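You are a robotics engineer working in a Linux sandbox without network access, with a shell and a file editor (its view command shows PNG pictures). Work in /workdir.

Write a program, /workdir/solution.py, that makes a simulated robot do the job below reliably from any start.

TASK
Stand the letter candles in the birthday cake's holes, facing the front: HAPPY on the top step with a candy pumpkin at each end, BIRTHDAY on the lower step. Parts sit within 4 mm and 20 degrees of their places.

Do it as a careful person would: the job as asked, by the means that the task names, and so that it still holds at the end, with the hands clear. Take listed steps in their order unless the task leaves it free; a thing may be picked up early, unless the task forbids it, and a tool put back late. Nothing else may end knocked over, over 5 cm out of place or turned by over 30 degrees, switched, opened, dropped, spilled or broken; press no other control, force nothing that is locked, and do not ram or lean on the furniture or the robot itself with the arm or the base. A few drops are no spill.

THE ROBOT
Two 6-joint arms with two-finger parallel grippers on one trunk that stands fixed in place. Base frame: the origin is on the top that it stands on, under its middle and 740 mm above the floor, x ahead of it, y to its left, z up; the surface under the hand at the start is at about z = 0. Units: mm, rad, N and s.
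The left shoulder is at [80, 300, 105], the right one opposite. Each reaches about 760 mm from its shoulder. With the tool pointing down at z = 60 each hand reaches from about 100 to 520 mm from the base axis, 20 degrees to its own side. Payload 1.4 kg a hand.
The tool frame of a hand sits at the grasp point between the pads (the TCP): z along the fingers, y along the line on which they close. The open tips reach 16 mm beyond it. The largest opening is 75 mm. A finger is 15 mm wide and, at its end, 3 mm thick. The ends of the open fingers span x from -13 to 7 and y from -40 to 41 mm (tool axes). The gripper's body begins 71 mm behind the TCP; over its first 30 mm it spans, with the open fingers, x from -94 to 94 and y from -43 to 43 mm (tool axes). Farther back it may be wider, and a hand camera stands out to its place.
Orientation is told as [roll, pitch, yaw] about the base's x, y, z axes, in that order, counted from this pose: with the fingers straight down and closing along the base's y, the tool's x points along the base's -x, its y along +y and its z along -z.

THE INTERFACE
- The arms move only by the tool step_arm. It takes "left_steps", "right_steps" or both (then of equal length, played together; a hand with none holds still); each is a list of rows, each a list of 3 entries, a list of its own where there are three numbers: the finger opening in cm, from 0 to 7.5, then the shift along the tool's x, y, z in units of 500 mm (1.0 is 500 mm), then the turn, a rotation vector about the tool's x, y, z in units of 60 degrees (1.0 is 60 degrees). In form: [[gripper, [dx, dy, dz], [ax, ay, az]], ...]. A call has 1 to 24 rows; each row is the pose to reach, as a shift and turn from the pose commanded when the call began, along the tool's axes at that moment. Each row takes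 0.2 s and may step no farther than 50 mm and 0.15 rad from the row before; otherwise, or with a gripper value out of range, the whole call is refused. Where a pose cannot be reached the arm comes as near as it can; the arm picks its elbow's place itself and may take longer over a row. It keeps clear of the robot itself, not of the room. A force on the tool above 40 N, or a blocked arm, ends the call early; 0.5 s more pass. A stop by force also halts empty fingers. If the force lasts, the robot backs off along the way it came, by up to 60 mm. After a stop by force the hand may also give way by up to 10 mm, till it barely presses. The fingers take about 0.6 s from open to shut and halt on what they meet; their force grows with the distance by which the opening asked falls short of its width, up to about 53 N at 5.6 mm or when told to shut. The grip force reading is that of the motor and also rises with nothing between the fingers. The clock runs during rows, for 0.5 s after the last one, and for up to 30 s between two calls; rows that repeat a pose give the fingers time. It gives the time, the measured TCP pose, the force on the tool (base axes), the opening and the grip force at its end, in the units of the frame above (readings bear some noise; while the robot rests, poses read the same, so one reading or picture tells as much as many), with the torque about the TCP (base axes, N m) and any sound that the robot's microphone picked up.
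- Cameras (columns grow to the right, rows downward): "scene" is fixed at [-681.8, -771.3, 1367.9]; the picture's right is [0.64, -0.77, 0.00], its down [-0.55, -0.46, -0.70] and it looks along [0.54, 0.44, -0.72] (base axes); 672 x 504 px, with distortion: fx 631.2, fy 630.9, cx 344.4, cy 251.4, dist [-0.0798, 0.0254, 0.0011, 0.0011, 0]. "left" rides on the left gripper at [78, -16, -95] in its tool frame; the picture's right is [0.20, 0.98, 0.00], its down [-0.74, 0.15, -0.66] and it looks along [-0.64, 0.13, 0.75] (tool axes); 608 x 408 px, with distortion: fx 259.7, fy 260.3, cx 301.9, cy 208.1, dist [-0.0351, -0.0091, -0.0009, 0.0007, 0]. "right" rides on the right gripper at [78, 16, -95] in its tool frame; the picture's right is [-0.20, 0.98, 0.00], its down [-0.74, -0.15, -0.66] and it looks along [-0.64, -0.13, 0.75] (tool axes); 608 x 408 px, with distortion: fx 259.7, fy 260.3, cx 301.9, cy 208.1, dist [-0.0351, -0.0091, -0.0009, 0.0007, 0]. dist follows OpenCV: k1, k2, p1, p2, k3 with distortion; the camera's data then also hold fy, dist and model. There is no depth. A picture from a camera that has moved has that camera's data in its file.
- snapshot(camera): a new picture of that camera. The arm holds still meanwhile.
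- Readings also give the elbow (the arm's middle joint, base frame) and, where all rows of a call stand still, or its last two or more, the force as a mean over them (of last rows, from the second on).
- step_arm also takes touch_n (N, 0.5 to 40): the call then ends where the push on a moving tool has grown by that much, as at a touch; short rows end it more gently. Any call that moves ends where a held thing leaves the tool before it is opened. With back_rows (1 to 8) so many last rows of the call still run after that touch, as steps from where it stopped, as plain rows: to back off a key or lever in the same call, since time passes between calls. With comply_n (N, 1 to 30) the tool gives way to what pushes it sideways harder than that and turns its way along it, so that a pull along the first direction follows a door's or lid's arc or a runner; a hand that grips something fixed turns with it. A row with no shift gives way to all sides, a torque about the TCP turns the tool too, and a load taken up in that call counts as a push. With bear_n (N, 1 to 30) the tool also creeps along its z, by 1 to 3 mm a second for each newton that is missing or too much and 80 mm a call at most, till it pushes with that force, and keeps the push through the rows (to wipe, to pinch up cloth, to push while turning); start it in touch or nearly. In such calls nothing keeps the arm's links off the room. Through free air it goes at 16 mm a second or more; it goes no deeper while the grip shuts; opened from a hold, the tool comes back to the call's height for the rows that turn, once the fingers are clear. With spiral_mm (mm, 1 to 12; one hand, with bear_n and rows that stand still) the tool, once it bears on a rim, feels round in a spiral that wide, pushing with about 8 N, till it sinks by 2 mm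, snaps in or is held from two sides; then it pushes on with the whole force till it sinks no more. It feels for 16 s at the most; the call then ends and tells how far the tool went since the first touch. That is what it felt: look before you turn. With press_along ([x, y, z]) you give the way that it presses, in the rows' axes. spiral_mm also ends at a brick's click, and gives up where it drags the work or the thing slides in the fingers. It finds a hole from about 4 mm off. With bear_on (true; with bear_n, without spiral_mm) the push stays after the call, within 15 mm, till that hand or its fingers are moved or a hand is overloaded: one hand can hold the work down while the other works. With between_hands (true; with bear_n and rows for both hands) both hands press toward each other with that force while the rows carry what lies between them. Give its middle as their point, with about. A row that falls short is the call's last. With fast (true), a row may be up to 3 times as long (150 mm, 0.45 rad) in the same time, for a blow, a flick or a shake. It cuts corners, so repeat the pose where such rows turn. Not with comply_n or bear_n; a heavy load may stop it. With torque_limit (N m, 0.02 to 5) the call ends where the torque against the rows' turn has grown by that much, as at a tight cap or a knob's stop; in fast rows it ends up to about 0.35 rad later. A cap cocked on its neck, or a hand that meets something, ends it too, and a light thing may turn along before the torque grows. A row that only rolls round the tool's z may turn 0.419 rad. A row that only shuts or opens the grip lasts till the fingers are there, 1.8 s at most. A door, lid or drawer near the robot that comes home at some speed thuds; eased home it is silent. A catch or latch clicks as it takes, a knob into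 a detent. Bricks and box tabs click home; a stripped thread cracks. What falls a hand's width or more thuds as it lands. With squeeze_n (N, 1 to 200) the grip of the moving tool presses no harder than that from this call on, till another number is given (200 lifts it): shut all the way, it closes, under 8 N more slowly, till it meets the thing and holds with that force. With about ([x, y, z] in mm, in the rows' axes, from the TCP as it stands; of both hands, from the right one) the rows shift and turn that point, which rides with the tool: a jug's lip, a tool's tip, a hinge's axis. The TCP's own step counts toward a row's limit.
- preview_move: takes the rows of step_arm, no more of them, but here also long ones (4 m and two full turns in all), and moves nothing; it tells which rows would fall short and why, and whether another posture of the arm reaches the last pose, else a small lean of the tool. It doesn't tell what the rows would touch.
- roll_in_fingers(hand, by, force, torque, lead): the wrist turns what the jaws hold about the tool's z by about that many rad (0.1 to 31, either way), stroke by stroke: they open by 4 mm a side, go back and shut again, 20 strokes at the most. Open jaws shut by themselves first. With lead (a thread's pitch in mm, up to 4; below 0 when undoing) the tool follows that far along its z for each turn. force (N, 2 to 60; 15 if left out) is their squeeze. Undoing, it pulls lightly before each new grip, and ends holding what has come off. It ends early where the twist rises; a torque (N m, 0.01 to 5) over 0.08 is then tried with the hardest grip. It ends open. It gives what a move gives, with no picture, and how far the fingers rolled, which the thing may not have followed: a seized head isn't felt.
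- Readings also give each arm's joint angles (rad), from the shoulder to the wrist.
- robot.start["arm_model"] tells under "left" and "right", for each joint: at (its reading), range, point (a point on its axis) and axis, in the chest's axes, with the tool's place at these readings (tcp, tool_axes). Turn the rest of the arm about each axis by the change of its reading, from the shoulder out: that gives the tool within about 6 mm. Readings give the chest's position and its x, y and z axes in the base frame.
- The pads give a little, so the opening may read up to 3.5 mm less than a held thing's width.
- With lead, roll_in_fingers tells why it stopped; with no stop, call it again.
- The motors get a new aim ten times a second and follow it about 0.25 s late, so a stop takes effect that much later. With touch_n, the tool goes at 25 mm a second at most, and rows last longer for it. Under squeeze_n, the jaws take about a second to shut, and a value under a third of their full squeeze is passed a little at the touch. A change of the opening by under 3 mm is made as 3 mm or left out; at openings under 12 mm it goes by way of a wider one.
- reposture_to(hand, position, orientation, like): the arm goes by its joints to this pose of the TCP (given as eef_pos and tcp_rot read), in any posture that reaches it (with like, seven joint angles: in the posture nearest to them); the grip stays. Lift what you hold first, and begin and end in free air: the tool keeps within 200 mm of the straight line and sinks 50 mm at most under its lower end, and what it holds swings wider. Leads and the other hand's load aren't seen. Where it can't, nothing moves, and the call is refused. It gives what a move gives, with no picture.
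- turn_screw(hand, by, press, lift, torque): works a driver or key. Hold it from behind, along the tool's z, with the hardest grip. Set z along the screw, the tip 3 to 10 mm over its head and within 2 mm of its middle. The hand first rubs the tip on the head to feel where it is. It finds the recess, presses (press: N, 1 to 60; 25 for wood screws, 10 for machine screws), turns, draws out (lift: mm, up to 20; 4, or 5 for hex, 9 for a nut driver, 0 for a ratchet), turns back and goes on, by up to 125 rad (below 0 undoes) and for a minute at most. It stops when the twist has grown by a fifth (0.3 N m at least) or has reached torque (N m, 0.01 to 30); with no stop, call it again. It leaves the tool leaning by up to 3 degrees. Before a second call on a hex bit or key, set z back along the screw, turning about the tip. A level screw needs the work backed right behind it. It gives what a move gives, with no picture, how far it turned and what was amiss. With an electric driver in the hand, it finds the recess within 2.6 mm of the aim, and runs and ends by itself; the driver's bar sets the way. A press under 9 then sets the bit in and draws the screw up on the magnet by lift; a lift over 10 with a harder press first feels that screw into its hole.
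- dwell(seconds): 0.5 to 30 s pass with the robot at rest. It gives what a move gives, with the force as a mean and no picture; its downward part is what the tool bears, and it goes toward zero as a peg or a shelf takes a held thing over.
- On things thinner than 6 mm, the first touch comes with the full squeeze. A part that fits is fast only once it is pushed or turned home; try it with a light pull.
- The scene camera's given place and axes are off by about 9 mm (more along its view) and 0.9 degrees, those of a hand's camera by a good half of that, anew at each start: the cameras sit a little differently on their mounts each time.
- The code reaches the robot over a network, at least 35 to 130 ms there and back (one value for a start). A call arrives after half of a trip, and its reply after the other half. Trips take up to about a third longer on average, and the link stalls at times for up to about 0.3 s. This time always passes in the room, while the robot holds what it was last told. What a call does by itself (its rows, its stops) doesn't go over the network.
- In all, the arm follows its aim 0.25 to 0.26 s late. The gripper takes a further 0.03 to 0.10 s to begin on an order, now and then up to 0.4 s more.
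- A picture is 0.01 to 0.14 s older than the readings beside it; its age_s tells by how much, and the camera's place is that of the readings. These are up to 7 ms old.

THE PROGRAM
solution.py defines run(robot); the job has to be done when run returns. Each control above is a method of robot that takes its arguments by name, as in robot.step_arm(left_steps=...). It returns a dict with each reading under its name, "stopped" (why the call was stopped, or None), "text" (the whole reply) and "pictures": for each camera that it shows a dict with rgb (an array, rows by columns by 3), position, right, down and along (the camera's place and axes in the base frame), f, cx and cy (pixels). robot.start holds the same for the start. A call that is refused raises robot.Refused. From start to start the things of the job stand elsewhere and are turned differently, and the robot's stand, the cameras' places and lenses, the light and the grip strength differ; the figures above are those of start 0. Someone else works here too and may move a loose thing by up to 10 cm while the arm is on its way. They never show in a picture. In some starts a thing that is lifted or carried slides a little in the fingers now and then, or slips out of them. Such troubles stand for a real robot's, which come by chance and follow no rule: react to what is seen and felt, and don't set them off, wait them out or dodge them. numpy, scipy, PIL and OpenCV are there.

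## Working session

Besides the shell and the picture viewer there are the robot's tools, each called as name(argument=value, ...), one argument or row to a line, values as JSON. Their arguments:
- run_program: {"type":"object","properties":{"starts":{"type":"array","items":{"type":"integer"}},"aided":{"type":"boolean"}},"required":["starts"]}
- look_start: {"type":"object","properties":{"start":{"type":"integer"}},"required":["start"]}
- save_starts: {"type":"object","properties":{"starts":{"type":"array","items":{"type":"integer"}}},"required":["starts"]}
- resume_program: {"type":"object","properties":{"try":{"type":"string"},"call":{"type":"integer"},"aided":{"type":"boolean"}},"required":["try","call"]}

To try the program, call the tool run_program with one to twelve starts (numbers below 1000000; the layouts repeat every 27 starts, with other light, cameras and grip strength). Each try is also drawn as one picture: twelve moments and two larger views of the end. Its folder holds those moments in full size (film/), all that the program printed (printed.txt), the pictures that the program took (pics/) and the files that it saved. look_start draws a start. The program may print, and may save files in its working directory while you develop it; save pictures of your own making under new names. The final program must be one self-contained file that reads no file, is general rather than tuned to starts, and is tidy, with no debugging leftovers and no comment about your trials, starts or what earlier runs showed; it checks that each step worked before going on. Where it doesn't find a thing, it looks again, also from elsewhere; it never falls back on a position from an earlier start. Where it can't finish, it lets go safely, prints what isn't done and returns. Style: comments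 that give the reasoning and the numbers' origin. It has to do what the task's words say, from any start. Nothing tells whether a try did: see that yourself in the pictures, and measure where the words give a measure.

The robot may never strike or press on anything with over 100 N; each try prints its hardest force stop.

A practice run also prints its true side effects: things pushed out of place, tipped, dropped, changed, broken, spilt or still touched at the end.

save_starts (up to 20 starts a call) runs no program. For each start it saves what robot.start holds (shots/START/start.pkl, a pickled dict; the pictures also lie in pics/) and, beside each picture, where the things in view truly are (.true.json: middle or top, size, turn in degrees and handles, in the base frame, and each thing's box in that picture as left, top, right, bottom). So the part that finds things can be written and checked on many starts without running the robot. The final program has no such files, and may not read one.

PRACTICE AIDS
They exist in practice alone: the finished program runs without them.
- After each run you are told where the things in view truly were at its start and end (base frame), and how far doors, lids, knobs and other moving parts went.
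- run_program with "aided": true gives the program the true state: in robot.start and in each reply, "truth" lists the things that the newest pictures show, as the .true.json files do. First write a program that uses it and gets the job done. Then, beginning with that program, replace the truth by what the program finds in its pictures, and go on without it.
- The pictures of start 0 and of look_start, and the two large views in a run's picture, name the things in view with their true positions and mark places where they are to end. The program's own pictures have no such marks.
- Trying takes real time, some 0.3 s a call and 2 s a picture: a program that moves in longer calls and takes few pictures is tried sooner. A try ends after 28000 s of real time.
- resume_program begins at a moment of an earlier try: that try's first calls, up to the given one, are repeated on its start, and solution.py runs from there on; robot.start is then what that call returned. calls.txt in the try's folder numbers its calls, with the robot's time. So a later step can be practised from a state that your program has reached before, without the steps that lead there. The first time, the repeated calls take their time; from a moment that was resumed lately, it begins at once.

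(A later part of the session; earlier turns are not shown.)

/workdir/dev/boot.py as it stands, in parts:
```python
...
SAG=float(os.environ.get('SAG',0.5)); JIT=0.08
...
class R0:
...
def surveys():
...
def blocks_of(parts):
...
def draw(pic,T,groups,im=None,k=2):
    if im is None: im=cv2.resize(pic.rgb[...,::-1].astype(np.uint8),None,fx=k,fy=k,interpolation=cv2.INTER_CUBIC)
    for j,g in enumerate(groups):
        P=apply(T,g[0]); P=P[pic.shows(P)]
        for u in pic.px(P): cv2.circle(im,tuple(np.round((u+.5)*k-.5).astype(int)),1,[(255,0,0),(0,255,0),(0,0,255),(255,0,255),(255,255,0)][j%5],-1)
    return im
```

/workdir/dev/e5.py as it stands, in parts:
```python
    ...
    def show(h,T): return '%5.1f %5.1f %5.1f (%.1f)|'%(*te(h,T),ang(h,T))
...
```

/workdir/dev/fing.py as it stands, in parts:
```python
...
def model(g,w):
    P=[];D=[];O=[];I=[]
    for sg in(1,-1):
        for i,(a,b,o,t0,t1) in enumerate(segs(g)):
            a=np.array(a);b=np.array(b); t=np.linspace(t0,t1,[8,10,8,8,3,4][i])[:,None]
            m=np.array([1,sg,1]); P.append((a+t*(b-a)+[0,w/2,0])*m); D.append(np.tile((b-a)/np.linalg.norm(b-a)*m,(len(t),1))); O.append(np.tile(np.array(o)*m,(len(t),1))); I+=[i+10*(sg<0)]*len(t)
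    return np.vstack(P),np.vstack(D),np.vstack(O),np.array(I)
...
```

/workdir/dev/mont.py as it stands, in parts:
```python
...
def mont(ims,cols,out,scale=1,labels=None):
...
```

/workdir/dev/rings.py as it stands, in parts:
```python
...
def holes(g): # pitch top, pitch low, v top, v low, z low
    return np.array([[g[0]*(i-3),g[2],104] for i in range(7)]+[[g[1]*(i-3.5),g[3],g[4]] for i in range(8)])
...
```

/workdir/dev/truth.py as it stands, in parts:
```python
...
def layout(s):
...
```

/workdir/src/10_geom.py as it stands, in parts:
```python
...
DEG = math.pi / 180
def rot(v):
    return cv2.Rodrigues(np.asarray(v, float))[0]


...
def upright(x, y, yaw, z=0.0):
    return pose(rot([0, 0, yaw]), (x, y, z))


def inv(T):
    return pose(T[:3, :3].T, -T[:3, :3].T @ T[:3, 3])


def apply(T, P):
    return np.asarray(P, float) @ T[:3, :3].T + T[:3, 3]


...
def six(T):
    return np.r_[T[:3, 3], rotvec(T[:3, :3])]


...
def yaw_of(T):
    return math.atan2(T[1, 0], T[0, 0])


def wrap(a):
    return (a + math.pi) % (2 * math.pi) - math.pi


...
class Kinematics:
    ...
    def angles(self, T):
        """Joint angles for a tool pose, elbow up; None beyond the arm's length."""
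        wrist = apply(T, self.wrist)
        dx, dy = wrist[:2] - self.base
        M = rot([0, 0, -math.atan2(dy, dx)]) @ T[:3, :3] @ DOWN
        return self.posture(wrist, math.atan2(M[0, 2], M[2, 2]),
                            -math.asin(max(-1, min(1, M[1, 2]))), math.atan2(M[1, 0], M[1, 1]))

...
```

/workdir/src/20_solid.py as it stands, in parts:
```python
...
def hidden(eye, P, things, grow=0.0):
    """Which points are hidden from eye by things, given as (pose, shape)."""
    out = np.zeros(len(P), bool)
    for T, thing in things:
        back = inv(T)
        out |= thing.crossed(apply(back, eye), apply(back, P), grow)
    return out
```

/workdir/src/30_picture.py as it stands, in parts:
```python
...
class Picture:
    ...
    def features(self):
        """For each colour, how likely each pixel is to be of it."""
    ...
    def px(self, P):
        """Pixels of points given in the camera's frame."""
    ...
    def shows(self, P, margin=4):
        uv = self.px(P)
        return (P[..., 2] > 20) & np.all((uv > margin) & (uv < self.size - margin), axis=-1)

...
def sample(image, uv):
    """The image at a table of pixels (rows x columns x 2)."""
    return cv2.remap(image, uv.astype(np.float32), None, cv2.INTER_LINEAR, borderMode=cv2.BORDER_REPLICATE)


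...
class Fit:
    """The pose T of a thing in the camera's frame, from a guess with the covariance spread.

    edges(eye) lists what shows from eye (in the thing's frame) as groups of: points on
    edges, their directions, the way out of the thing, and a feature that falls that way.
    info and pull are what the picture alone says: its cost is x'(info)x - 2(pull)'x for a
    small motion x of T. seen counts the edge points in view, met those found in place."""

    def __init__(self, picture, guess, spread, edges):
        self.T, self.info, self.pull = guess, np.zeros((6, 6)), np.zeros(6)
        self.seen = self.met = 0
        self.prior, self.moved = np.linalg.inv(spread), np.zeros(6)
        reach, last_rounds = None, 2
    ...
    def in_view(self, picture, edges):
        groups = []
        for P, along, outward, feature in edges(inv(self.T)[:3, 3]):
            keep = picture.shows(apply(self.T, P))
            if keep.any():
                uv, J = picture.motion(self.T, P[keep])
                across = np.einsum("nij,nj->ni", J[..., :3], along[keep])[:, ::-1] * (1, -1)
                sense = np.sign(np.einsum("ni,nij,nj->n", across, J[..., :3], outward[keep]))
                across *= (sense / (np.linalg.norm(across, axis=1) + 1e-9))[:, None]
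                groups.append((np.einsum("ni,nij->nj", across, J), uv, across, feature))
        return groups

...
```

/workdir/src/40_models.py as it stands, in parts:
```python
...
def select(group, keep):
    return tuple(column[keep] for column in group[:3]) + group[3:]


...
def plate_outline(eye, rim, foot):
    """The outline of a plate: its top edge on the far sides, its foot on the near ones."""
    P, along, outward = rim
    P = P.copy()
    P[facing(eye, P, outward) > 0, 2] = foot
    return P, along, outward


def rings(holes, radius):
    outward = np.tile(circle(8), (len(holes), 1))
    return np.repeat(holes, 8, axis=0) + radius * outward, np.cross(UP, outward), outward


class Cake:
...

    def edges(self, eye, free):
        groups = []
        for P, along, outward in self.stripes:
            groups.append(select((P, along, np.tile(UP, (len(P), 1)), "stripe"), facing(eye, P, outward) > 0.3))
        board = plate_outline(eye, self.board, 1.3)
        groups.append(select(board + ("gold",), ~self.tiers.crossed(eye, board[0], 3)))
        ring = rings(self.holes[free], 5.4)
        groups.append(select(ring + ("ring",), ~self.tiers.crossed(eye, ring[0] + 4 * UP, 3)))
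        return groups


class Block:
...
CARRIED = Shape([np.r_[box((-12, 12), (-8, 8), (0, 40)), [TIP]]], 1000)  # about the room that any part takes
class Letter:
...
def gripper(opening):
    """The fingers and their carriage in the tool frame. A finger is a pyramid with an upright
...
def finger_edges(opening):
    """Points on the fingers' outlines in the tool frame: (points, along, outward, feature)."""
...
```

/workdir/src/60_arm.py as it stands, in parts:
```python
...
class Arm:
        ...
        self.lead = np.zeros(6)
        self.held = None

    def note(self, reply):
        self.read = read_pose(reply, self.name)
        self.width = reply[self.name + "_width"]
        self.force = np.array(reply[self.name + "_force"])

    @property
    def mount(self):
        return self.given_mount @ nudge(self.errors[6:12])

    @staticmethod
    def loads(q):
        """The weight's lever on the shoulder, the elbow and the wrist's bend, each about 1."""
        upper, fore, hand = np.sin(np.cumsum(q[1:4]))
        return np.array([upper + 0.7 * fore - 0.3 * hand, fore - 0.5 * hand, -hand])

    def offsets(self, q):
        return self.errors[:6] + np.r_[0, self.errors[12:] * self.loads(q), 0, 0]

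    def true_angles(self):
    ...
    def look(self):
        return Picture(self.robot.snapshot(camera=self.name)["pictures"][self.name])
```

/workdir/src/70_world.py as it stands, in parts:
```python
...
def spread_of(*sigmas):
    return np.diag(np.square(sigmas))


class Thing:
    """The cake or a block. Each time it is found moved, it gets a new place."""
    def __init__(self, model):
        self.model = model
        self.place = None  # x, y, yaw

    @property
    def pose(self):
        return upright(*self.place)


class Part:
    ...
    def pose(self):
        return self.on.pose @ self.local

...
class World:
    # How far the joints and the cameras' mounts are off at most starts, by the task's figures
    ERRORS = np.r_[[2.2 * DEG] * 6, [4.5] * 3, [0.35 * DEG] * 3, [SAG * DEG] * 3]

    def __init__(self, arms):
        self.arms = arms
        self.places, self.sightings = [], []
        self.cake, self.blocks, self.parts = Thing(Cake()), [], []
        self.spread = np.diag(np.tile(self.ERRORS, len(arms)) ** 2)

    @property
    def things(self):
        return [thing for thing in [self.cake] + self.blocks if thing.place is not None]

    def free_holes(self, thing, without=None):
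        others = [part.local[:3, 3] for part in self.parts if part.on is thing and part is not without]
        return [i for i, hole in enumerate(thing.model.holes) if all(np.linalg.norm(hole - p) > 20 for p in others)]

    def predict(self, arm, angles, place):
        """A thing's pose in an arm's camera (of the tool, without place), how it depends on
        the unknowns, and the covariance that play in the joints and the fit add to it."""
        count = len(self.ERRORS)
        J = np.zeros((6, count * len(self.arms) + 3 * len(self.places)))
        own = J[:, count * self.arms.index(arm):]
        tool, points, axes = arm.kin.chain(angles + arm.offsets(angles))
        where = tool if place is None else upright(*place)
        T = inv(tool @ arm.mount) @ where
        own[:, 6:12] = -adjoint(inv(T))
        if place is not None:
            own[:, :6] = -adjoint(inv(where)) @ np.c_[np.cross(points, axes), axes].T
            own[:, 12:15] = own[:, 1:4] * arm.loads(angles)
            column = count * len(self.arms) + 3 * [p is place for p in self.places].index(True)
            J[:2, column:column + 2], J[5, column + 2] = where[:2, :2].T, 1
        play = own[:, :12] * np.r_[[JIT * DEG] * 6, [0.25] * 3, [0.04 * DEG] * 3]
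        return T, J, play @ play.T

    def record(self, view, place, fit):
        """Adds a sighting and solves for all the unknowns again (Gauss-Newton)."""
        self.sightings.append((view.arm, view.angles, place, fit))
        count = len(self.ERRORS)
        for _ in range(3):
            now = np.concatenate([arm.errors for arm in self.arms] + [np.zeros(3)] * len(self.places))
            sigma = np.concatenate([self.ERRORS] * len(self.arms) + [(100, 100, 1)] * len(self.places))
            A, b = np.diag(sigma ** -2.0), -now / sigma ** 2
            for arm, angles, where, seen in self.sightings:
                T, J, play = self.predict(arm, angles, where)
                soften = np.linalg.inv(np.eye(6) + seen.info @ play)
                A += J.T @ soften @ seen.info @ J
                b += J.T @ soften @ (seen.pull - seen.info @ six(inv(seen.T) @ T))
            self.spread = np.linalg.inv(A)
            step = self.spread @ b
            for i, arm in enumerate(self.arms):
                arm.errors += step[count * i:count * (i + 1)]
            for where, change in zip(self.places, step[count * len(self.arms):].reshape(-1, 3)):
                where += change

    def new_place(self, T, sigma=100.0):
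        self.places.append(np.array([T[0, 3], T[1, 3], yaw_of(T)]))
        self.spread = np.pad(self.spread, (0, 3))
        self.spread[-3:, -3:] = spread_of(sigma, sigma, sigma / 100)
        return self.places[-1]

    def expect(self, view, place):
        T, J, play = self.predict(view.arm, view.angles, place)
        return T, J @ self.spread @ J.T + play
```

```bash
cd /workdir; cat dev/boot.py dev/wrap.py dev/s1.py dev/p1.py dev/truth.py dev/mont.py; ls shots shots/0 shots/0/pics runs/009_start55 runs/009_start55/pics; cat runs/009_start55/calls.txt | head -40
```

```text
import glob,json,pickle,sys,os,time
SAG=float(os.environ.get('SAG',0.5)); JIT=0.08
for f in sorted(x[:-3] for x in os.listdir('/workdir/src') if x.endswith('.py')): exec(open(f'/workdir/src/{f}.py').read())
from mont import mont
from truth import layout
np.set_printoptions(precision=2,suppress=True,linewidth=200)
def loadrun(run):
    """list of (name,kwargs,reply) with pictures filled in"""
    d=f'/workdir/runs/{run}'; L=pickle.load(open(d+'/log.pkl','rb'))
    F={c:sorted(glob.glob(f'{d}/pics/*_{c}.png'),key=lambda f:int(os.path.basename(f).split('_')[0])) for c in('left','right','scene')}
    for i,(n,k,r) in enumerate(L):
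        if isinstance(r,dict):
            for c,p in r['pictures'].items(): p['file']=F[c].pop(0); p['rgb']=cv2.imread(p['file'])[...,::-1]
    return L
class R0:
    def __init__(s,st): s.start=st
def surveys():
    out={}
    for d in sorted(glob.glob('/workdir/runs/009_*')):
        L=loadrun(os.path.basename(d)); s=int(d.split('start')[1]); pics=[]
        for n,k,r in L:
            if n=='snapshot': pics.append((k['camera'],r['pictures'][k['camera']],last[k['camera']+'_width']))
            else: last=r
        out[s]=(L[0][2],pics)
    import logs
    for run,s in(('005_start3',3),('006_start15',15)):
        S=logs.snaps(run,['block','cake']); out[s]=(pickle.load(open(f'/workdir/shots/{s}/start.pkl','rb')),[(x['h'],x['pic'],x['r'][x['h']+'_width']) for x in S if x['h']!='scene'])
    return out
def blocks_of(parts):
    out=[]
    for sg in(1,-1):
        P=np.array([p[1:3] for p in parts if p[2]*sg>0 and p[0]!='@']); best=None
        H=np.array([(u,v) for u in(-84,-28,28,84) for v in(-40,40)])
        for yaw in np.arange(-140,-40,0.25):
            Q=H@rot([0,0,yaw*DEG])[:2,:2].T
            for h in Q:
                c=P[0]-h
                d=P[:,None]-(Q+c)[None]; j=np.linalg.norm(d,axis=2).argmin(1); e=d[np.arange(len(P)),j]; c=c+e.mean(0); e=((e-e.mean(0))**2).sum()
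                if best is None or e<best[0]: best=(e,c,yaw)
        out.append(upright(*best[1],best[2]*DEG))
    return out
def draw(pic,T,groups,im=None,k=2):
    if im is None: im=cv2.resize(pic.rgb[...,::-1].astype(np.uint8),None,fx=k,fy=k,interpolation=cv2.INTER_CUBIC)
    for j,g in enumerate(groups):
        P=apply(T,g[0]); P=P[pic.shows(P)]
        for u in pic.px(P): cv2.circle(im,tuple(np.round((u+.5)*k-.5).astype(int)),1,[(255,0,0),(0,255,0),(0,0,255),(255,0,255),(255,255,0)][j%5],-1)
    return im


# ---- development wrapper
import pickle as _pickle, traceback as _tb, time as _time
class _Rec:
    def __init__(s,r): s._r=r; s.start=r.start; s.log=[('start',{},s._strip(r.start))]
    def _strip(s,r):
        r=dict(r); r['pictures']={k:{a:b for a,b in v.items() if a!='rgb'} for k,v in (r.get('pictures') or {}).items()}; return r
    def __getattr__(s,n):
        f=getattr(s._r,n)
        def g(**k):
            try: r=f(**k)
            except Exception as e:
                s.log.append((n,k,'refused '+str(e))); raise
            s.log.append((n,k,s._strip(r))); return r
        return g if n!='Refused' else f
_run=run
def run(robot):
    global REC
    REC=_Rec(robot); t=_time.time()
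    try: _run(REC)
    except Exception: print(_tb.format_exc())
    finally:
        _pickle.dump(REC.log,open('log.pkl','wb')); print('calls',len(REC.log),'real',round(_time.time()-t),'cpu',round(_time.process_time())); print(' '*2600)
def posture(arm,turret,r,z,tilt,roll):
    t=arm.side*turret*DEG
    T=pose(rot([0,0,t])@rot([0,-tilt*DEG,0])@rot([0,0,arm.side*roll*DEG])@DOWN,(*(arm.kin.base+r*np.array([math.cos(t),math.sin(t)])),z))
    return arm.kin.angles(T)
def go(arm,q,opening=None):
    arm.follow(np.linspace(arm.kin.angles(arm.aim),q,200),opening)
def run(robot):
    for name in('left','right'):
        a=Arm(robot,name); a.anchor(); q=a.true_angles(); q[1]-=0.25; go(a,q)
        for i,v in enumerate([(10,170,220,24,0),(35,230,220,19,-100),(-5,210,220,19,-60),(-35,230,220,19,-10),(-58,280,220,19,35)]):
            go(a,posture(a,*v),0); a.look()
        go(a,posture(a,20,200,220,24,0))
from boot import *
from truth import start
def world_of(s,rng=None):
    cake,parts=layout(s); st=start(9); w=World([Arm(R0(st),h) for h in('left','right')])
    if rng is not None:
        for a in w.arms: a.errors[:6]=rng.normal(0,2*DEG,6)
    w.cake.place=w.new_place(upright(cake[0],cake[1],cake[2]*DEG))
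    for B in blocks_of(parts): t=Thing(Block()); t.place=w.new_place(B); w.blocks.append(t)
    for c,x,y,yaw in parts:
        t=w.blocks[y<cake[1]]; w.parts.append(Part(KINDS['pumpkin' if c=='@' else c],t,inv(t.pose)@upright(x,y,yaw*DEG,28)))
    return w
if __name__=='__main__':
  rng=np.random.default_rng(int(sys.argv[1])) if int(sys.argv[1]) else None
  for s in map(int,sys.argv[2:]):
    w=world_of(s,rng); done=[]; o=''; t0=time.time(); n=0
    for hole in ORDER:
        cand=[(next_move(w,p,hole),p) for p in w.parts if p.kind.name==WANTED[hole] and p not in done]
        (cost,mv),p=min(cand,key=lambda c:c[0][0]); o+=' '+WANTED[hole][0]+':'
        for k in range(5):
            if not np.isfinite(cost): o+='XXXX'; p.on=w.cake; p.local=pose(p=Cake.holes[hole]); break
            arm,turn,tilt,th,i,yaw=mv; o+=f'{arm.name[0].upper()}{round(tilt/DEG)}'+('b' if th is not w.cake else ''); n+=1
            p.on=th; p.local=pose(rot([0,0,yaw]),th.model.holes[i])
            if th is w.cake and i==hole and (yaw==0 or p.kind.name=='pumpkin'): o+='!' if cost>17 and p.kind.name!='pumpkin' else ''; break
            cost,mv=next_move(w,p,hole)
        done.append(p)
    print(s,int(layout(s)[0][2]),n,o,round(time.time()-t0),flush=True)
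import json,pickle,numpy as np
def layout(s):
    T={}
    for k in (s%27,s%27+27):
        if k>39: continue
        for c in ['scene','left','right']:
            for t in json.load(open(f'/workdir/shots/{k}/pics/000_{c}.true.json'))['things']: T[(t['name'],tuple(t['centre']))]=t
    cake=[t for t in T.values() if 'cake' in t['name']][0]
    parts=[(t['name'].split()[1].upper() if 'letter' in t['name'] else '@',*t['centre'][:2],t['yaw']) for t in T.values() if 'letter' in t['name'] or 'pumpkin' in t['name']]
    return (*cake['centre'][:2],cake['yaw']),parts
def start(s): return pickle.load(open(f'/workdir/shots/{s}/start.pkl','rb'))
import cv2,numpy as np,sys
def mont(ims,cols,out,scale=1,labels=None):
    ims=[cv2.resize(i,None,fx=scale,fy=scale,interpolation=cv2.INTER_CUBIC if scale>1 else cv2.INTER_AREA) for i in ims]
    h=max(i.shape[0] for i in ims); w=max(i.shape[1] for i in ims)
    rows=(len(ims)+cols-1)//cols
    M=np.zeros((rows*h,cols*w,3),np.uint8)
    for k,i in enumerate(ims):
        y,x=k//cols*h,k%cols*w; M[y:y+i.shape[0],x:x+i.shape[1]]=i
        if labels: cv2.putText(M,str(labels[k]),(x+3,y+14),0,0.45,(0,0,255),1)
    cv2.imwrite(out,M)
if __name__=='__main__':
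    out,cols,scale=sys.argv[1],int(sys.argv[2]),float(sys.argv[3])
    fs=sys.argv[4:]
    mont([cv2.imread(f)[::-1,::-1] if 'scene' not in f and 'film' not in f else cv2.imread(f) for f in fs],cols,out,scale,[f.split('/')[-1] for f in fs])
runs/009_start55:
calls.txt
film
film.png
log.pkl
pics
printed.txt
solution.py

runs/009_start55/pics:
000_left.json
000_left.png
000_right.json
000_right.png
000_scene.json
000_scene.png
004_left.json
004_left.png
007_left.json
007_left.png
009_left.json
009_left.png
011_left.json
011_left.png
014_left.json
014_left.png
020_right.json
020_right.png
023_right.json
023_right.png
025_right.json
025_right.png
027_right.json
027_right.png
030_right.json
030_right.png

shots:
0
1
10
11
12
13
14
15
16
17
18
19
2
20
21
22
23
24
25
26
27
28
29
3
30
31
32
33
34
35
36
37
38
39
4
5
6
7
8
9

shots/0:
pics
start.pkl

shots/0/pics:
000_left.json
000_left.png
000_left.true.json
000_right.json
000_right.png
000_right.true.json
000_scene.json
000_scene.png
000_scene.true.json
1 0.8 s reposture_to
2 2.5 s step_arm
3 4.5 s step_arm
4 4.7 s snapshot
5 8.3 s step_arm
6 8.4 s snapshot
7 10.4 s step_arm
8 10.5 s snapshot
9 12.4 s step_arm
10 12.5 s snapshot
11 14.3 s step_arm
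12 14.3 s snapshot
13 17.4 s step_arm
14 18.2 s reposture_to
15 19.8 s step_arm
16 21.8 s step_arm
17 21.9 s snapshot
18 25.5 s step_arm
19 25.6 s snapshot
20 27.6 s step_arm
21 27.7 s snapshot
22 29.6 s step_arm
23 29.6 s snapshot
24 31.4 s step_arm
25 31.5 s snapshot
26 34.6 s step_arm
```

View /workdir/start0/pics/000_scene.png

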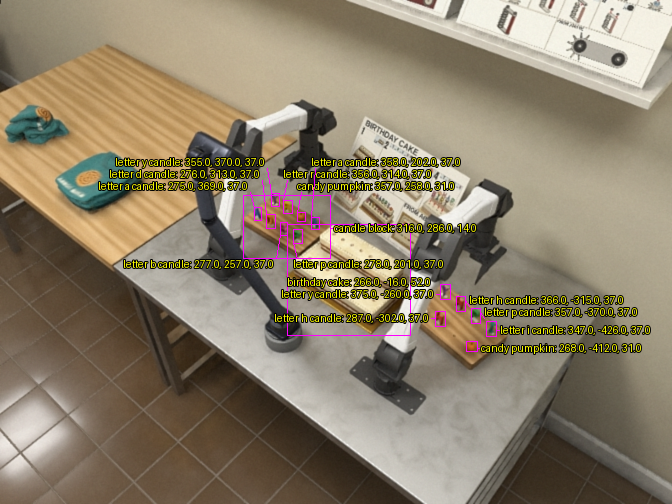

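```bash
cd /workdir; python dev/mont.py view/a.png 3 0.85 runs/009_start55/pics/0{00,04,07,09,11,14}_left.png runs/009_start55/pics/0{00,20,23,25,27,30}_right.png; cat shots/0/pics/000_left.true.json | head -c 1500; echo; cat runs/009_start55/pics/004_left.json
```

```text
{"time_s": 0.0, "things": [{"name": "birthday cake", "centre": [266.0, -16.0, 52.0], "size": [320.0, 210.0, 104.0], "yaw": -91.0, "tilt": 0, "foot_top_z": [0.0, 104.0], "box": [-20, -27, 92, 55]}, {"name": "candy pumpkin", "centre": [357.0, 258.0, 31.0], "size": [26.0, 26.0, 49.0], "yaw": -82.0, "tilt": 0, "foot_top_z": [6.0, 55.0], "box": [222, 17, 269, 70]}, {"name": "letter h candle", "centre": [287.0, -302.0, 37.0], "size": [22.0, 9.0, 62.0], "yaw": -109.0, "tilt": 0, "foot_top_z": [6.0, 68.0]}, {"name": "letter a candle", "centre": [275.0, 369.0, 37.0], "size": [22.0, 9.0, 62.0], "yaw": -86.0, "tilt": 0, "foot_top_z": [6.0, 68.0]}, {"name": "letter p candle", "centre": [357.0, -370.0, 37.0], "size": [22.0, 9.0, 62.0], "yaw": -104.0, "tilt": 0, "foot_top_z": [6.0, 68.0]}, {"name": "letter p candle", "centre": [278.0, 201.0, 37.0], "size": [22.0, 9.0, 62.0], "yaw": -79.0, "tilt": 0, "foot_top_z": [6.0, 68.0]}, {"name": "letter y candle", "centre": [375.0, -260.0, 37.0], "size": [22.0, 9.0, 62.0], "yaw": -93.0, "tilt": 0, "foot_top_z": [6.0, 68.0]}, {"name": "candy pumpkin", "centre": [268.0, -412.0, 31.0], "size": [26.0, 26.0, 49.0], "yaw": -109.0, "tilt": 0, "foot_top_z": [6.0, 55.0]}, {"name": "letter b candle", "centre": [277.0, 257.0, 37.0], "size": [22.0, 9.0, 62.0], "yaw": -86.0, "tilt": 0, "foot_top_z": [6.0, 68.0]}, {"name": "letter i candle", "centre": [347.0, -426.0, 37.0], "size": [22.0, 9.0, 62.0], "yaw": -104.0, "tilt": 0, "foot_top_z": [6.0, 68.0]}, {"name": 
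{"position": [126.4, 294.8, 274.1], "right": [-0.3523, 0.9318, -0.0871], "down": [0.3821, 0.2282, 0.8955], "along": [0.8543, 0.2823, -0.4365], "f": 259.7, "cx": 301.9, "cy": 208.1, "fy": 260.3, "dist": [-0.0351, -0.0091, -0.0009, 0.0007, 0], "model": "radial", "age_s": 0.028}
```

View /workdir/view/a.png

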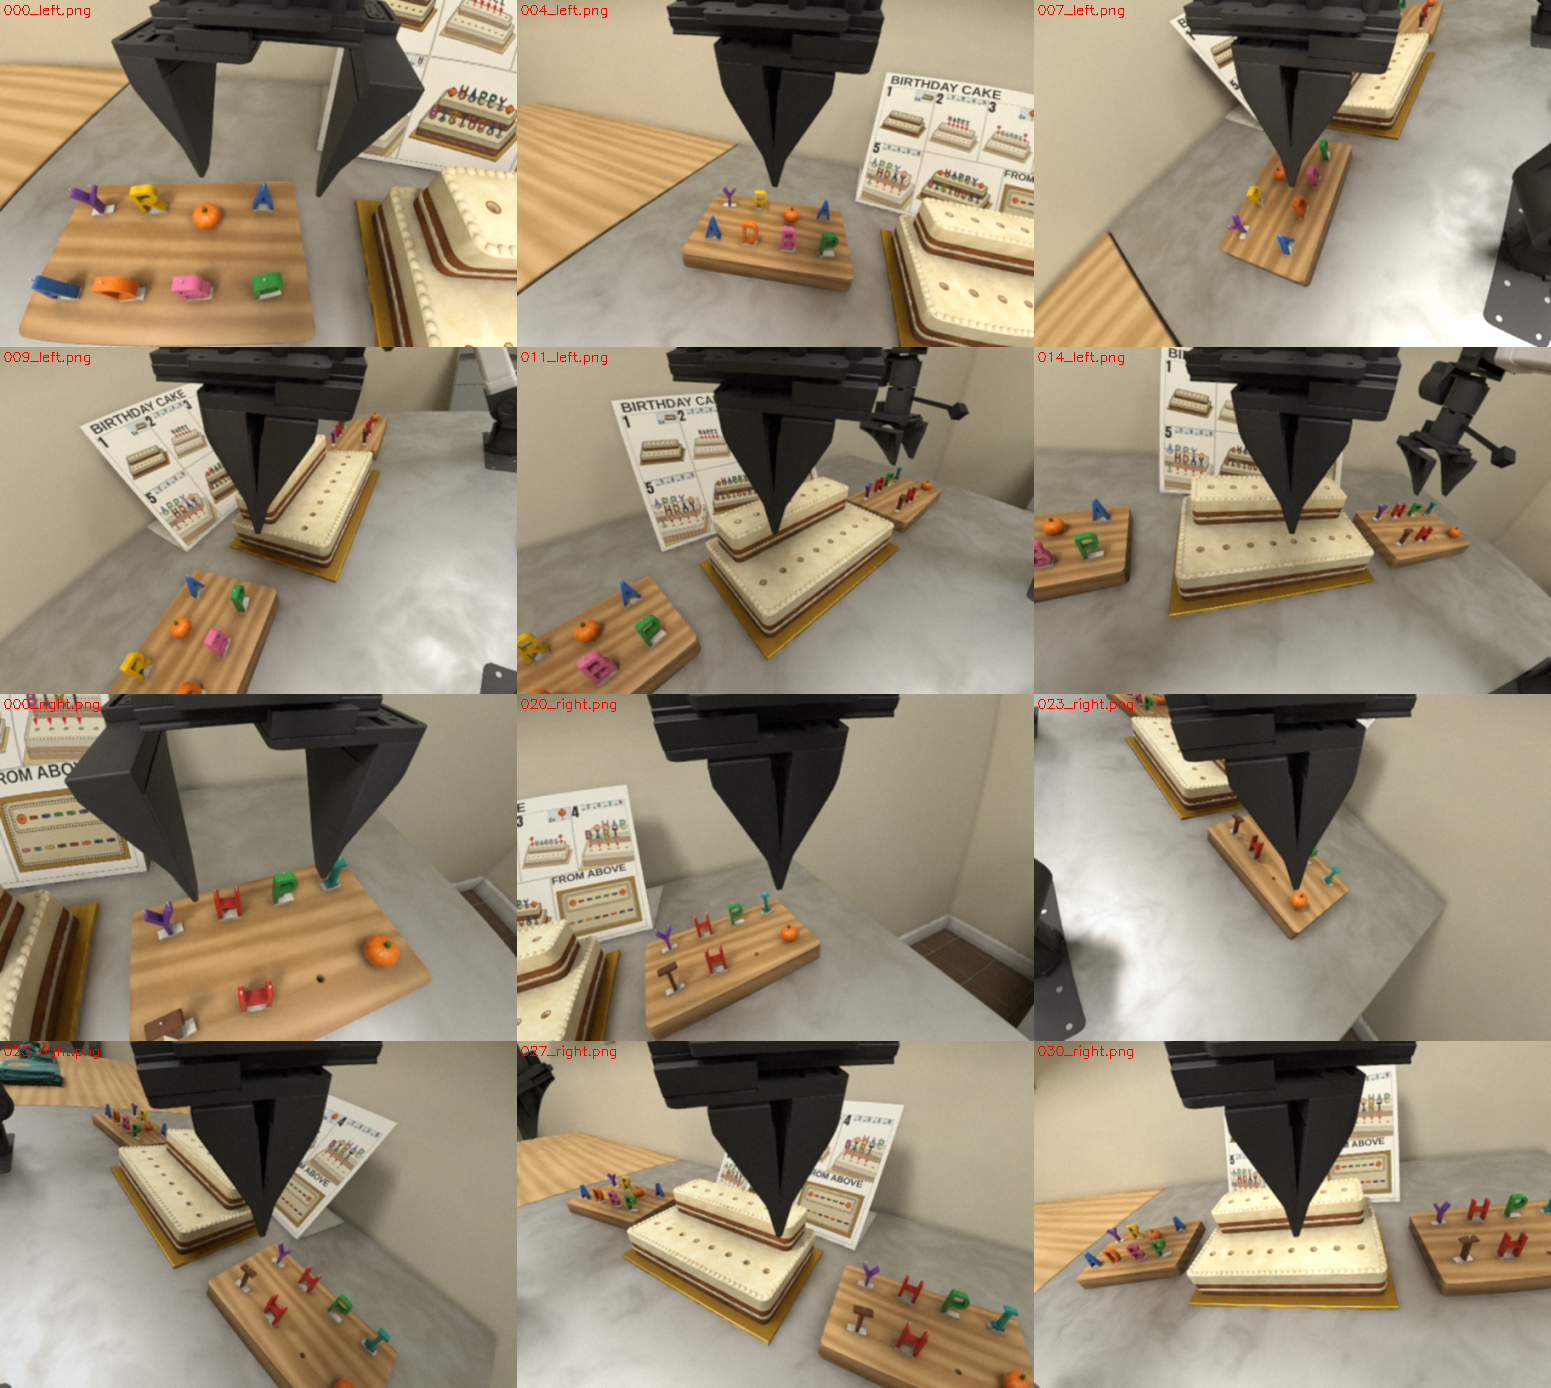

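```bash
cd /workdir; python - <<'E'
import re
p='src/30_picture.py'; s=open(p).read()
s=s.replace("""    edges(eye) lists what shows from eye (in the thing's frame) as groups of: points on
    edges, their directions, the way out of the thing, and a feature that falls that way.""","""    edges(T) lists what shows at the pose T, in the thing's frame, as groups of: points on
    edges, their directions, the way out of the thing, and a feature that falls that way.""")
s=s.replace("edges(inv(self.T)[:3, 3])","edges(self.T)")
s=s.replace("""    @property
    def spread(self):""","""    @property
    def merit(self):
        return 2 * self.met - self.seen

    @property
    def spread(self):""")
open(p,'w').write(s)
p='src/70_world.py'; s=open(p).read()
s=s.replace("[SAG * DEG] * 3","[1.0 * DEG] * 3").replace("[[JIT * DEG] * 6, [0.25] * 3, [0.04 * DEG] * 3]","[[0.12 * DEG] * 6, [0.4] * 3, [0.08 * DEG] * 3]")
s=s.replace("        for _ in range(3):\n            now","        for _ in range(5):\n            now")
s=s.replace("""                where += change
""","""                where += change
            if np.abs(step / sigma).max() < 0.05:
                break
""")
open(p,'w').write(s)
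p='src/60_arm.py'; s=open(p).read()
s=s.replace("""        return Picture(self.robot.snapshot(camera=self.name)["pictures"][self.name])
""","""        return View(self, self.robot.snapshot(camera=self.name)["pictures"][self.name])


class View(Picture):
    \"\"\"A picture from a hand, with the arm's posture and the things that were found in it.\"\"\"

    def __init__(self, arm, data):
        super().__init__(data)
        self.arm, self.opening = arm, round(min(arm.width, 75))
        self.angles = arm.kin.angles(self.read @ inv(arm.given_mount))
        self.found = {}

    @property
    def camera(self):
        return self.arm.kin.tool(self.angles + self.arm.offsets(self.angles)) @ self.arm.mount

    def pose_of(self, thing):
        return self.found[thing].T if thing in self.found else inv(self.camera) @ thing.pose

    def silhouette(self, T, shape, corner, size):
        \"\"\"Draws a shape into the part of the picture with that corner and size.\"\"\"
        mask = np.zeros(size[::-1], np.uint8)
        for solid in shape.solids:
            uv = np.round(16 * (self.px(apply(T, solid)) - corner)).astype(np.int32)
            cv2.fillConvexPoly(mask, cv2.convexHull(uv), 255, cv2.LINE_AA, 4)
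        return mask.astype(np.float32) / 255
""")
open(p,'w').write(s)
p='dev/boot.py'; s=open(p).read()
s=s.replace("SAG=float(os.environ.get('SAG',0.5)); JIT=0.08\n","")
open(p,'w').write(s)
E
cat > src/75_things.py <<'E'


# --------------------------------------------------------------------------------------
# Finding the fingers, the cake and the blocks in a view
# --------------------------------------------------------------------------------------

CELL = 7.0  # mm, of the top views that are searched
FIELD = np.stack(np.meshgrid(np.arange(-60, 680, CELL), np.arange(-680, 680, CELL), indexing="ij"), -1)
SURPRISE = 30.0  # a chi-square of six degrees of freedom passes this once in 25,000 times
CAMERA = np.zeros(3)


def covers(world, view, but=None):
    """All that may hide something in a view, as (pose in the camera, shape)."""
    tool = inv(view.arm.mount)
    out = [(tool, gripper(view.opening))]
    out += [(view.pose_of(thing), thing.model.shape) for thing in world.things if thing is not but]
    out += [(view.pose_of(part.on) @ part.local, part.kind.bulk)
            for part in world.parts if part.on and but not in (part, part.on)]
    if view.arm.held not in (None, but):
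        out.append((tool @ view.arm.held.local, CARRIED))
    return out


def find_fingers(world, view):
    """The fingers are always in the picture, and tell how the camera sits on its mount."""
    fit = Fit(view, *world.expect(view, None), lambda T: [finger_edges(view.arm.width)])
    if fit.share > 0.7:
        world.record(view, None, fit)


def fit_thing(world, view, thing, guess, spread):
    others = covers(world, view, thing)
    own = [(part.local, part.kind.bulk) for part in world.parts if part.on is thing]
    free = world.free_holes(thing)

    def edges(T):
        groups = thing.model.edges(inv(T)[:3, 3], free)
        P = apply(T, np.concatenate([group[0] for group in groups]))
        shown = ~hidden(CAMERA, P, others + [(T @ local, shape) for local, shape in own], 1.5)
        ends = np.cumsum([len(group[0]) for group in groups])
        return [select(group, keep) for group, keep in zip(groups, np.split(shown, ends))]

    return Fit(view, guess, spread, edges)


@functools.cache
def area_kernels(model):
    """For each yaw in steps of 10 degrees, the weights of the model's areas on the search grid."""
    grid = CELL * (np.moveaxis(np.indices((67, 67)), 0, -1) - 33)
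    kernels = {}
    for yaw in np.arange(0, model.turn - 0.01, 10 * DEG):
        u, v = np.moveaxis(grid @ rot([0, 0, yaw])[:2, :2], -1, 0)
        layers = kernels[yaw] = {}
        for colour, z, (half, front, back), weight in model.areas:
            inside = np.minimum(half - np.abs(u), np.minimum(v - front, back - v))
            layers[colour, z] = layers.get((colour, z), 0) + weight * np.clip(inside / CELL + 0.5, 0, 1)
    return kernels


def likely_poses(view, model, allowed):
    """Where the model's coloured areas match the picture as seen from above, best first."""
    kernels, back, top_views = area_kernels(model), inv(view.camera), {}
    for colour, z in kernels[0]:
        P = apply(back, np.dstack([FIELD, np.full(FIELD.shape[:2], z)]))
        top_views[colour, z] = sample(view.features[colour], view.px(P)) * view.shows(P)
    score = allowed * np.array([sum(cv2.filter2D(top_views[key], -1, kernel, borderType=cv2.BORDER_CONSTANT)
                                    for key, kernel in layers.items()) for layers in kernels.values()])
    # Less than 25 cells' worth of a match is hardly a corner of the thing.
    peaks = np.argwhere((score == ndimage.maximum_filter(score, 5, mode="wrap")) & (score > max(25, score.max() / 2)))
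    peaks = sorted(peaks, key=lambda peak: -score[tuple(peak)])[:4]
    return [back @ upright(*FIELD[i, j], list(kernels)[k]) for k, i, j in peaks]


def search(world, view, thing, allowed):
    """The best fit of a thing anywhere on the allowed cells, if it leaves no doubt."""
    def refit(guess, size):
        fit = fit_thing(world, view, thing, guess, size ** 2 * spread_of(1, 1, 1, 0.003, 0.003, 0.007))
        if fit.share > 0.4:  # its first rounds may have been led astray, so once more from there
            fit = fit_thing(world, view, thing, fit.T, 25 * spread_of(1, 1, 1, 0.005, 0.005, 0.007))
        return fit

    fits = [refit(guess, 14) for guess in likely_poses(view, thing.model, allowed)]
    if not fits:
        return None
    best = max(fits, key=lambda fit: fit.merit)
    # A fit that is one hole off along the rows meets most edges, too.
    pitch = thing.model.holes[1] - thing.model.holes[0]
    best = max([best] + [refit(best.T @ pose(p=k * pitch), 5) for k in (-1, 1)], key=lambda fit: fit.merit)
    lean = math.acos(min(1, (view.camera @ best.T)[2, 2]))
    exact = best.met > 50 and np.diag(best.spread)[:3].max() < 1.5 ** 2
    return best if exact and best.share > 0.7 and lean < 12 * DEG else None


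def surprise(world, view, thing, fit):
    T, spread = world.expect(view, thing.place)
    off = six(inv(T) @ fit.T)
    return off @ np.linalg.solve(spread + fit.spread, off)


def within(place, radius):
    return np.linalg.norm(FIELD - place[:2], axis=-1) < radius


def track(world, view, thing, insist=False):
    """Finds a known thing in a view, also after it was moved. Unless told to insist, it does
    not search for a thing of which little should show."""
    T, spread = world.expect(view, thing.place)
    loose = spread + spread_of(2, 2, 0.5, 0.003, 0.003, 0.02)  # the hands may have nudged it
    fit = fit_thing(world, view, thing, T, loose)
    if fit.seen < 50 and not insist:
        return False
    if fit.met < 35 or fit.share < 0.7 or fit.moved @ np.linalg.solve(loose, fit.moved) > SURPRISE \
            or np.diag(spread)[:3].max() > 8 ** 2:
        fit = search(world, view, thing, within(thing.place, 170))  # moved by 100 mm, and the arm's error
        if fit is None:
            return False
        if abs(wrap(yaw_of(inv(T) @ fit.T))) > thing.model.turn / 2:
            fit = fit_thing(world, view, thing, fit.T @ upright(0, 0, math.pi), loose)
    if surprise(world, view, thing, fit) > SURPRISE:
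        thing.place = world.new_place(view.camera @ fit.T)
    view.found[thing] = fit
    world.record(view, thing.place, fit)
    return True


def discover(world, view):
    """Searches a view for the cake and for blocks that are not known yet."""
    for thing in [world.cake] * (world.cake.place is None) + [Thing(Block)]:
        allowed = np.ones(FIELD.shape[:2], bool)
        for known in world.things:
            allowed &= ~within(known.place, 170)
        fit = search(world, view, thing, allowed)
        if fit and fit.share > 0.8 and fit.met > 70:
            thing.place = world.new_place(view.camera @ fit.T)
            view.found[thing] = fit
            world.record(view, thing.place, fit)
            if thing is not world.cake:
                world.blocks.append(thing)
E
python - <<'E'
p='/workdir/src/40_models.py'; s=open(p).read()
s=s.replace("""    def edges(self, eye, free):
        groups = []
        for P, along, outward in self.stripes:""","""    @classmethod
    def edges(cls, eye, free):
        groups = []
        for P, along, outward in cls.stripes:""").replace("self.board, 1.3","cls.board, 1.3").replace("self.tiers","cls.tiers").replace("rings(self.holes","rings(cls.holes")
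s=s.replace("""    def edges(self, eye, free):
        return [plate_outline(eye, self.rim, 0)""","""    @classmethod
    def edges(cls, eye, free):
        return [plate_outline(eye, cls.rim, 0)""")
open(p,'w').write(s)
p='/workdir/src/70_world.py'; s=open(p).read()
s=s.replace("Thing(Cake())","Thing(Cake)")
open(p,'w').write(s)
E
cat > dev/t1.py <<'E'
from boot import *
S=surveys()
def survey_world(s,verbose=True):
    st,pics=S[s]; w=World([Arm(R0(st),h) for h in('left','right')]); A={a.name:a for a in w.arms}
    views=[]
    for h,pic,width in [(h,st['pictures'][h],st[h+'_width']) for h in A]+pics:
        A[h].width=width; v=View(A[h],pic); views.append(v); t0=time.time()
        if len(views)<=2: find_fingers(w,v)
        n=len(w.places)
        for t in w.things: track(w,v,t)
        k=len(w.things); discover(w,v)
        if verbose: print(s,h,' '.join(f"{t.model.name[0]}{w.things.index(t)}:{f.met}/{f.seen}" for t,f in v.found.items()),'MOVED' if len(w.places)-n>len(w.things)-k else '',f'{time.time()-t0:.1f}s')
    return w,views
if __name__=='__main__':
  for s in map(int,sys.argv[1:]):
    w,views=survey_world(s); cake,parts=layout(s)
    print('truth',cake,[(B[:2,3],round(yaw_of(B)/DEG)) for B in blocks_of(parts)]); print([ (t.place[:2],round(t.place[2]/DEG)) for t in w.things])
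E
cd dev; OMP_NUM_THREADS=1 python t1.py 55 56 58
```

```text
55 left   1.8s
55 right   1.3s
55 left c0:129/132  1.9s
55 left c0:72/74  0.6s
55 left c0:149/172  0.6s
55 left c0:173/213  0.5s
55 left c0:179/193  0.5s
55 right c0:65/66  1.6s
55 right c0:60/70  0.4s
55 right c0:153/184  0.6s
55 right c0:193/226  0.5s
55 right c0:173/196  0.5s
truth (380.0, 25.0, -86.0) [(array([370.74, 370.93]), -77), (array([ 395.19, -307.62]), -84)]
[(array([377.66,  28.57]), -86)]
56 left   1.4s
56 right   1.6s
56 left   1.5s
56 left c0:148/160  1.8s
56 left c0:161/178  0.5s
56 left c0:129/142  0.5s
56 left c0:132/134  0.3s
56 right   0.4s
56 right c0:154/184  1.8s
56 right c0:169/181  0.5s
56 right c0:147/149  0.5s
56 right c0:152/155  0.5s
truth (222.0, 26.0, -93.0) [(array([275.35, 376.99]), -93), (array([ 266.74, -282.57]), -88)]
[(array([230.96,  32.83]), -91)]
58 left   1.4s
58 right   1.4s
58 left   1.5s
58 left   1.4s
58 left c0:201/204  1.7s
58 left c0:177/183  0.3s
58 left c0:139/159  0.4s
58 right   0.4s
58 right   1.2s
58 right c0:190/192  1.4s
58 right c0:188/201  0.4s
58 right c0:160/185  0.4s
truth (327.0, 21.0, 90.0) [(array([378.77, 364.25]), -73), (array([ 386.46, -306.89]), -98)]
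[(array([323.42,  22.2 ]), 90)]
```

```bash
cd /workdir; python - <<'E'
p='/workdir/src/75_things.py'; s=open(p).read()
s=s.replace("""    free = world.free_holes(thing)

    def edges""","""    free = world.free_holes(thing)
    if thing is not world.cake and not thing.inspected:  # any of its holes may hold a letter
        own, free = [(pose(p=hole), Letter.bulk) for hole in thing.model.holes], []

    def edges""")
open(p,'w').write(s)
p='/workdir/src/70_world.py'; s=open(p).read()
s=s.replace("""        self.place = None  # x, y, yaw
""","""        self.place = None  # x, y, yaw
        self.inspected = False  # whether the parts on it have been looked for
""")
open(p,'w').write(s)
E
cat > dev/t2.py <<'E'
from boot import *
S=surveys(); ims=[]
for s in map(int,sys.argv[1:]):
    st,pics=S[s]; w=World([Arm(R0(st),h) for h in('left','right')]); A={a.name:a for a in w.arms}
    for h,pic,width in [(h,st['pictures'][h],st[h+'_width']) for h in A]+pics:
        A[h].width=width; v=View(A[h],pic); t=Thing(Block)
        G=likely_poses(v,Block,np.ones(FIELD.shape[:2],bool)); o=''
        im=cv2.resize(v.rgb[...,::-1].astype(np.uint8),None,fx=1,fy=1)
        for g in G:
            f=fit_thing(w,v,t,g,196*spread_of(1,1,1,.003,.003,.007)); f2=fit_thing(w,v,t,f.T,25*spread_of(1,1,1,.005,.005,.007)); o+=f' {(v.camera@g)[:2,3].round()} {f.met}/{f.seen} {f2.met}/{f2.seen} sd{np.sqrt(np.diag(f2.spread)[:3].max()):.1f}|'
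        if G:
            g=G[0]; f=fit_thing(w,v,t,g,196*spread_of(1,1,1,.003,.003,.007)); f2=fit_thing(w,v,t,f.T,25*spread_of(1,1,1,.005,.005,.007))
            draw(v,g,[Block.rim],im,1); draw(v,f2.T,[[np.zeros((0,3))],Block.rim],im,1)
        ims.append(im[::-1,::-1].copy()); print(s,h,o)
mont(ims,4,'/workdir/view/a.png',0.7)
E
cd dev; OMP_NUM_THREADS=1 python t2.py 55
```

```text
55 left  [388. 377.] 55/55 55/55 sd0.3| [549. 636.] 25/35 26/41 sd4.1| [542. 636.] 29/41 30/37 sd3.6| [409. 286.] 14/59 12/59 sd0.5|
55 right  [ 402. -309.] 56/56 56/56 sd0.2| [ 444. -358.] 35/78 35/78 sd1.6| [ 367. -358.] 22/48 21/48 sd1.1|
55 left  [395. 384.] 84/84 84/84 sd0.3| [402. 447.] 58/94 58/94 sd1.3| [395. 328.] 40/93 38/90 sd2.8| [430. 335.] 52/87 50/86 sd1.2|
55 left  [388. 363.] 66/70 65/70 sd0.7| [ 409. -351.] 0/0 0/0 sd5.0| [395. 412.] 38/91 37/91 sd4.7| [360. 405.] 28/91 29/91 sd2.6|
55 left  [ 423. -386.] 45/46 45/46 sd4.7| [416. 314.] 9/67 7/65 sd2.6| [395. 342.] 47/47 47/47 sd1.5| [ 458. -337.] 33/40 33/40 sd4.6|
55 left  [ 437. -358.] 64/76 65/76 sd2.6| [ 444. -428.] 66/81 64/80 sd3.4| [402. 342.] 41/41 41/41 sd2.8| [423. 321.] 7/46 5/46 sd3.0|
55 left  [ 430. -337.] 74/76 74/76 sd1.6| [ 437. -400.] 63/77 62/77 sd2.9| [ 437. -288.] 40/81 41/82 sd3.6| [ 465. -442.] 32/82 30/80 sd4.0|
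55 right  [ 395. -302.] 84/84 84/84 sd0.4| [ 374. -358.] 39/96 41/96 sd2.5| [ 395. -253.] 38/72 38/72 sd2.1| [ 360. -260.] 37/72 38/72 sd2.4|
55 right  [ 388. -302.] 65/67 65/67 sd0.7| [ 416. -351.] 44/73 44/73 sd2.4| [ 381. -351.] 31/83 31/83 sd3.2| [346. 391.] 17/17 17/17 sd5.0|
55 right  [ 395. -302.] 64/64 64/64 sd0.4| [346. 405.] 56/68 56/68 sd4.6| [ 409. -246.] 49/101 49/99 sd1.1| [ 374. -260.] 38/87 37/87 sd1.7|
55 right  [ 395. -302.] 53/53 53/53 sd0.9| [346. 398.] 60/74 60/74 sd3.3| [ 388. -260.] 36/63 35/63 sd1.8| [ 353. -267.] 32/60 33/60 sd2.5|
55 right  [ 388. -295.] 45/52 45/52 sd2.6| [353. 384.] 63/76 63/76 sd2.4| [ 395. -267.] 10/67 11/67 sd3.4| [ 381. -260.] 31/64 30/64 sd3.0|
```

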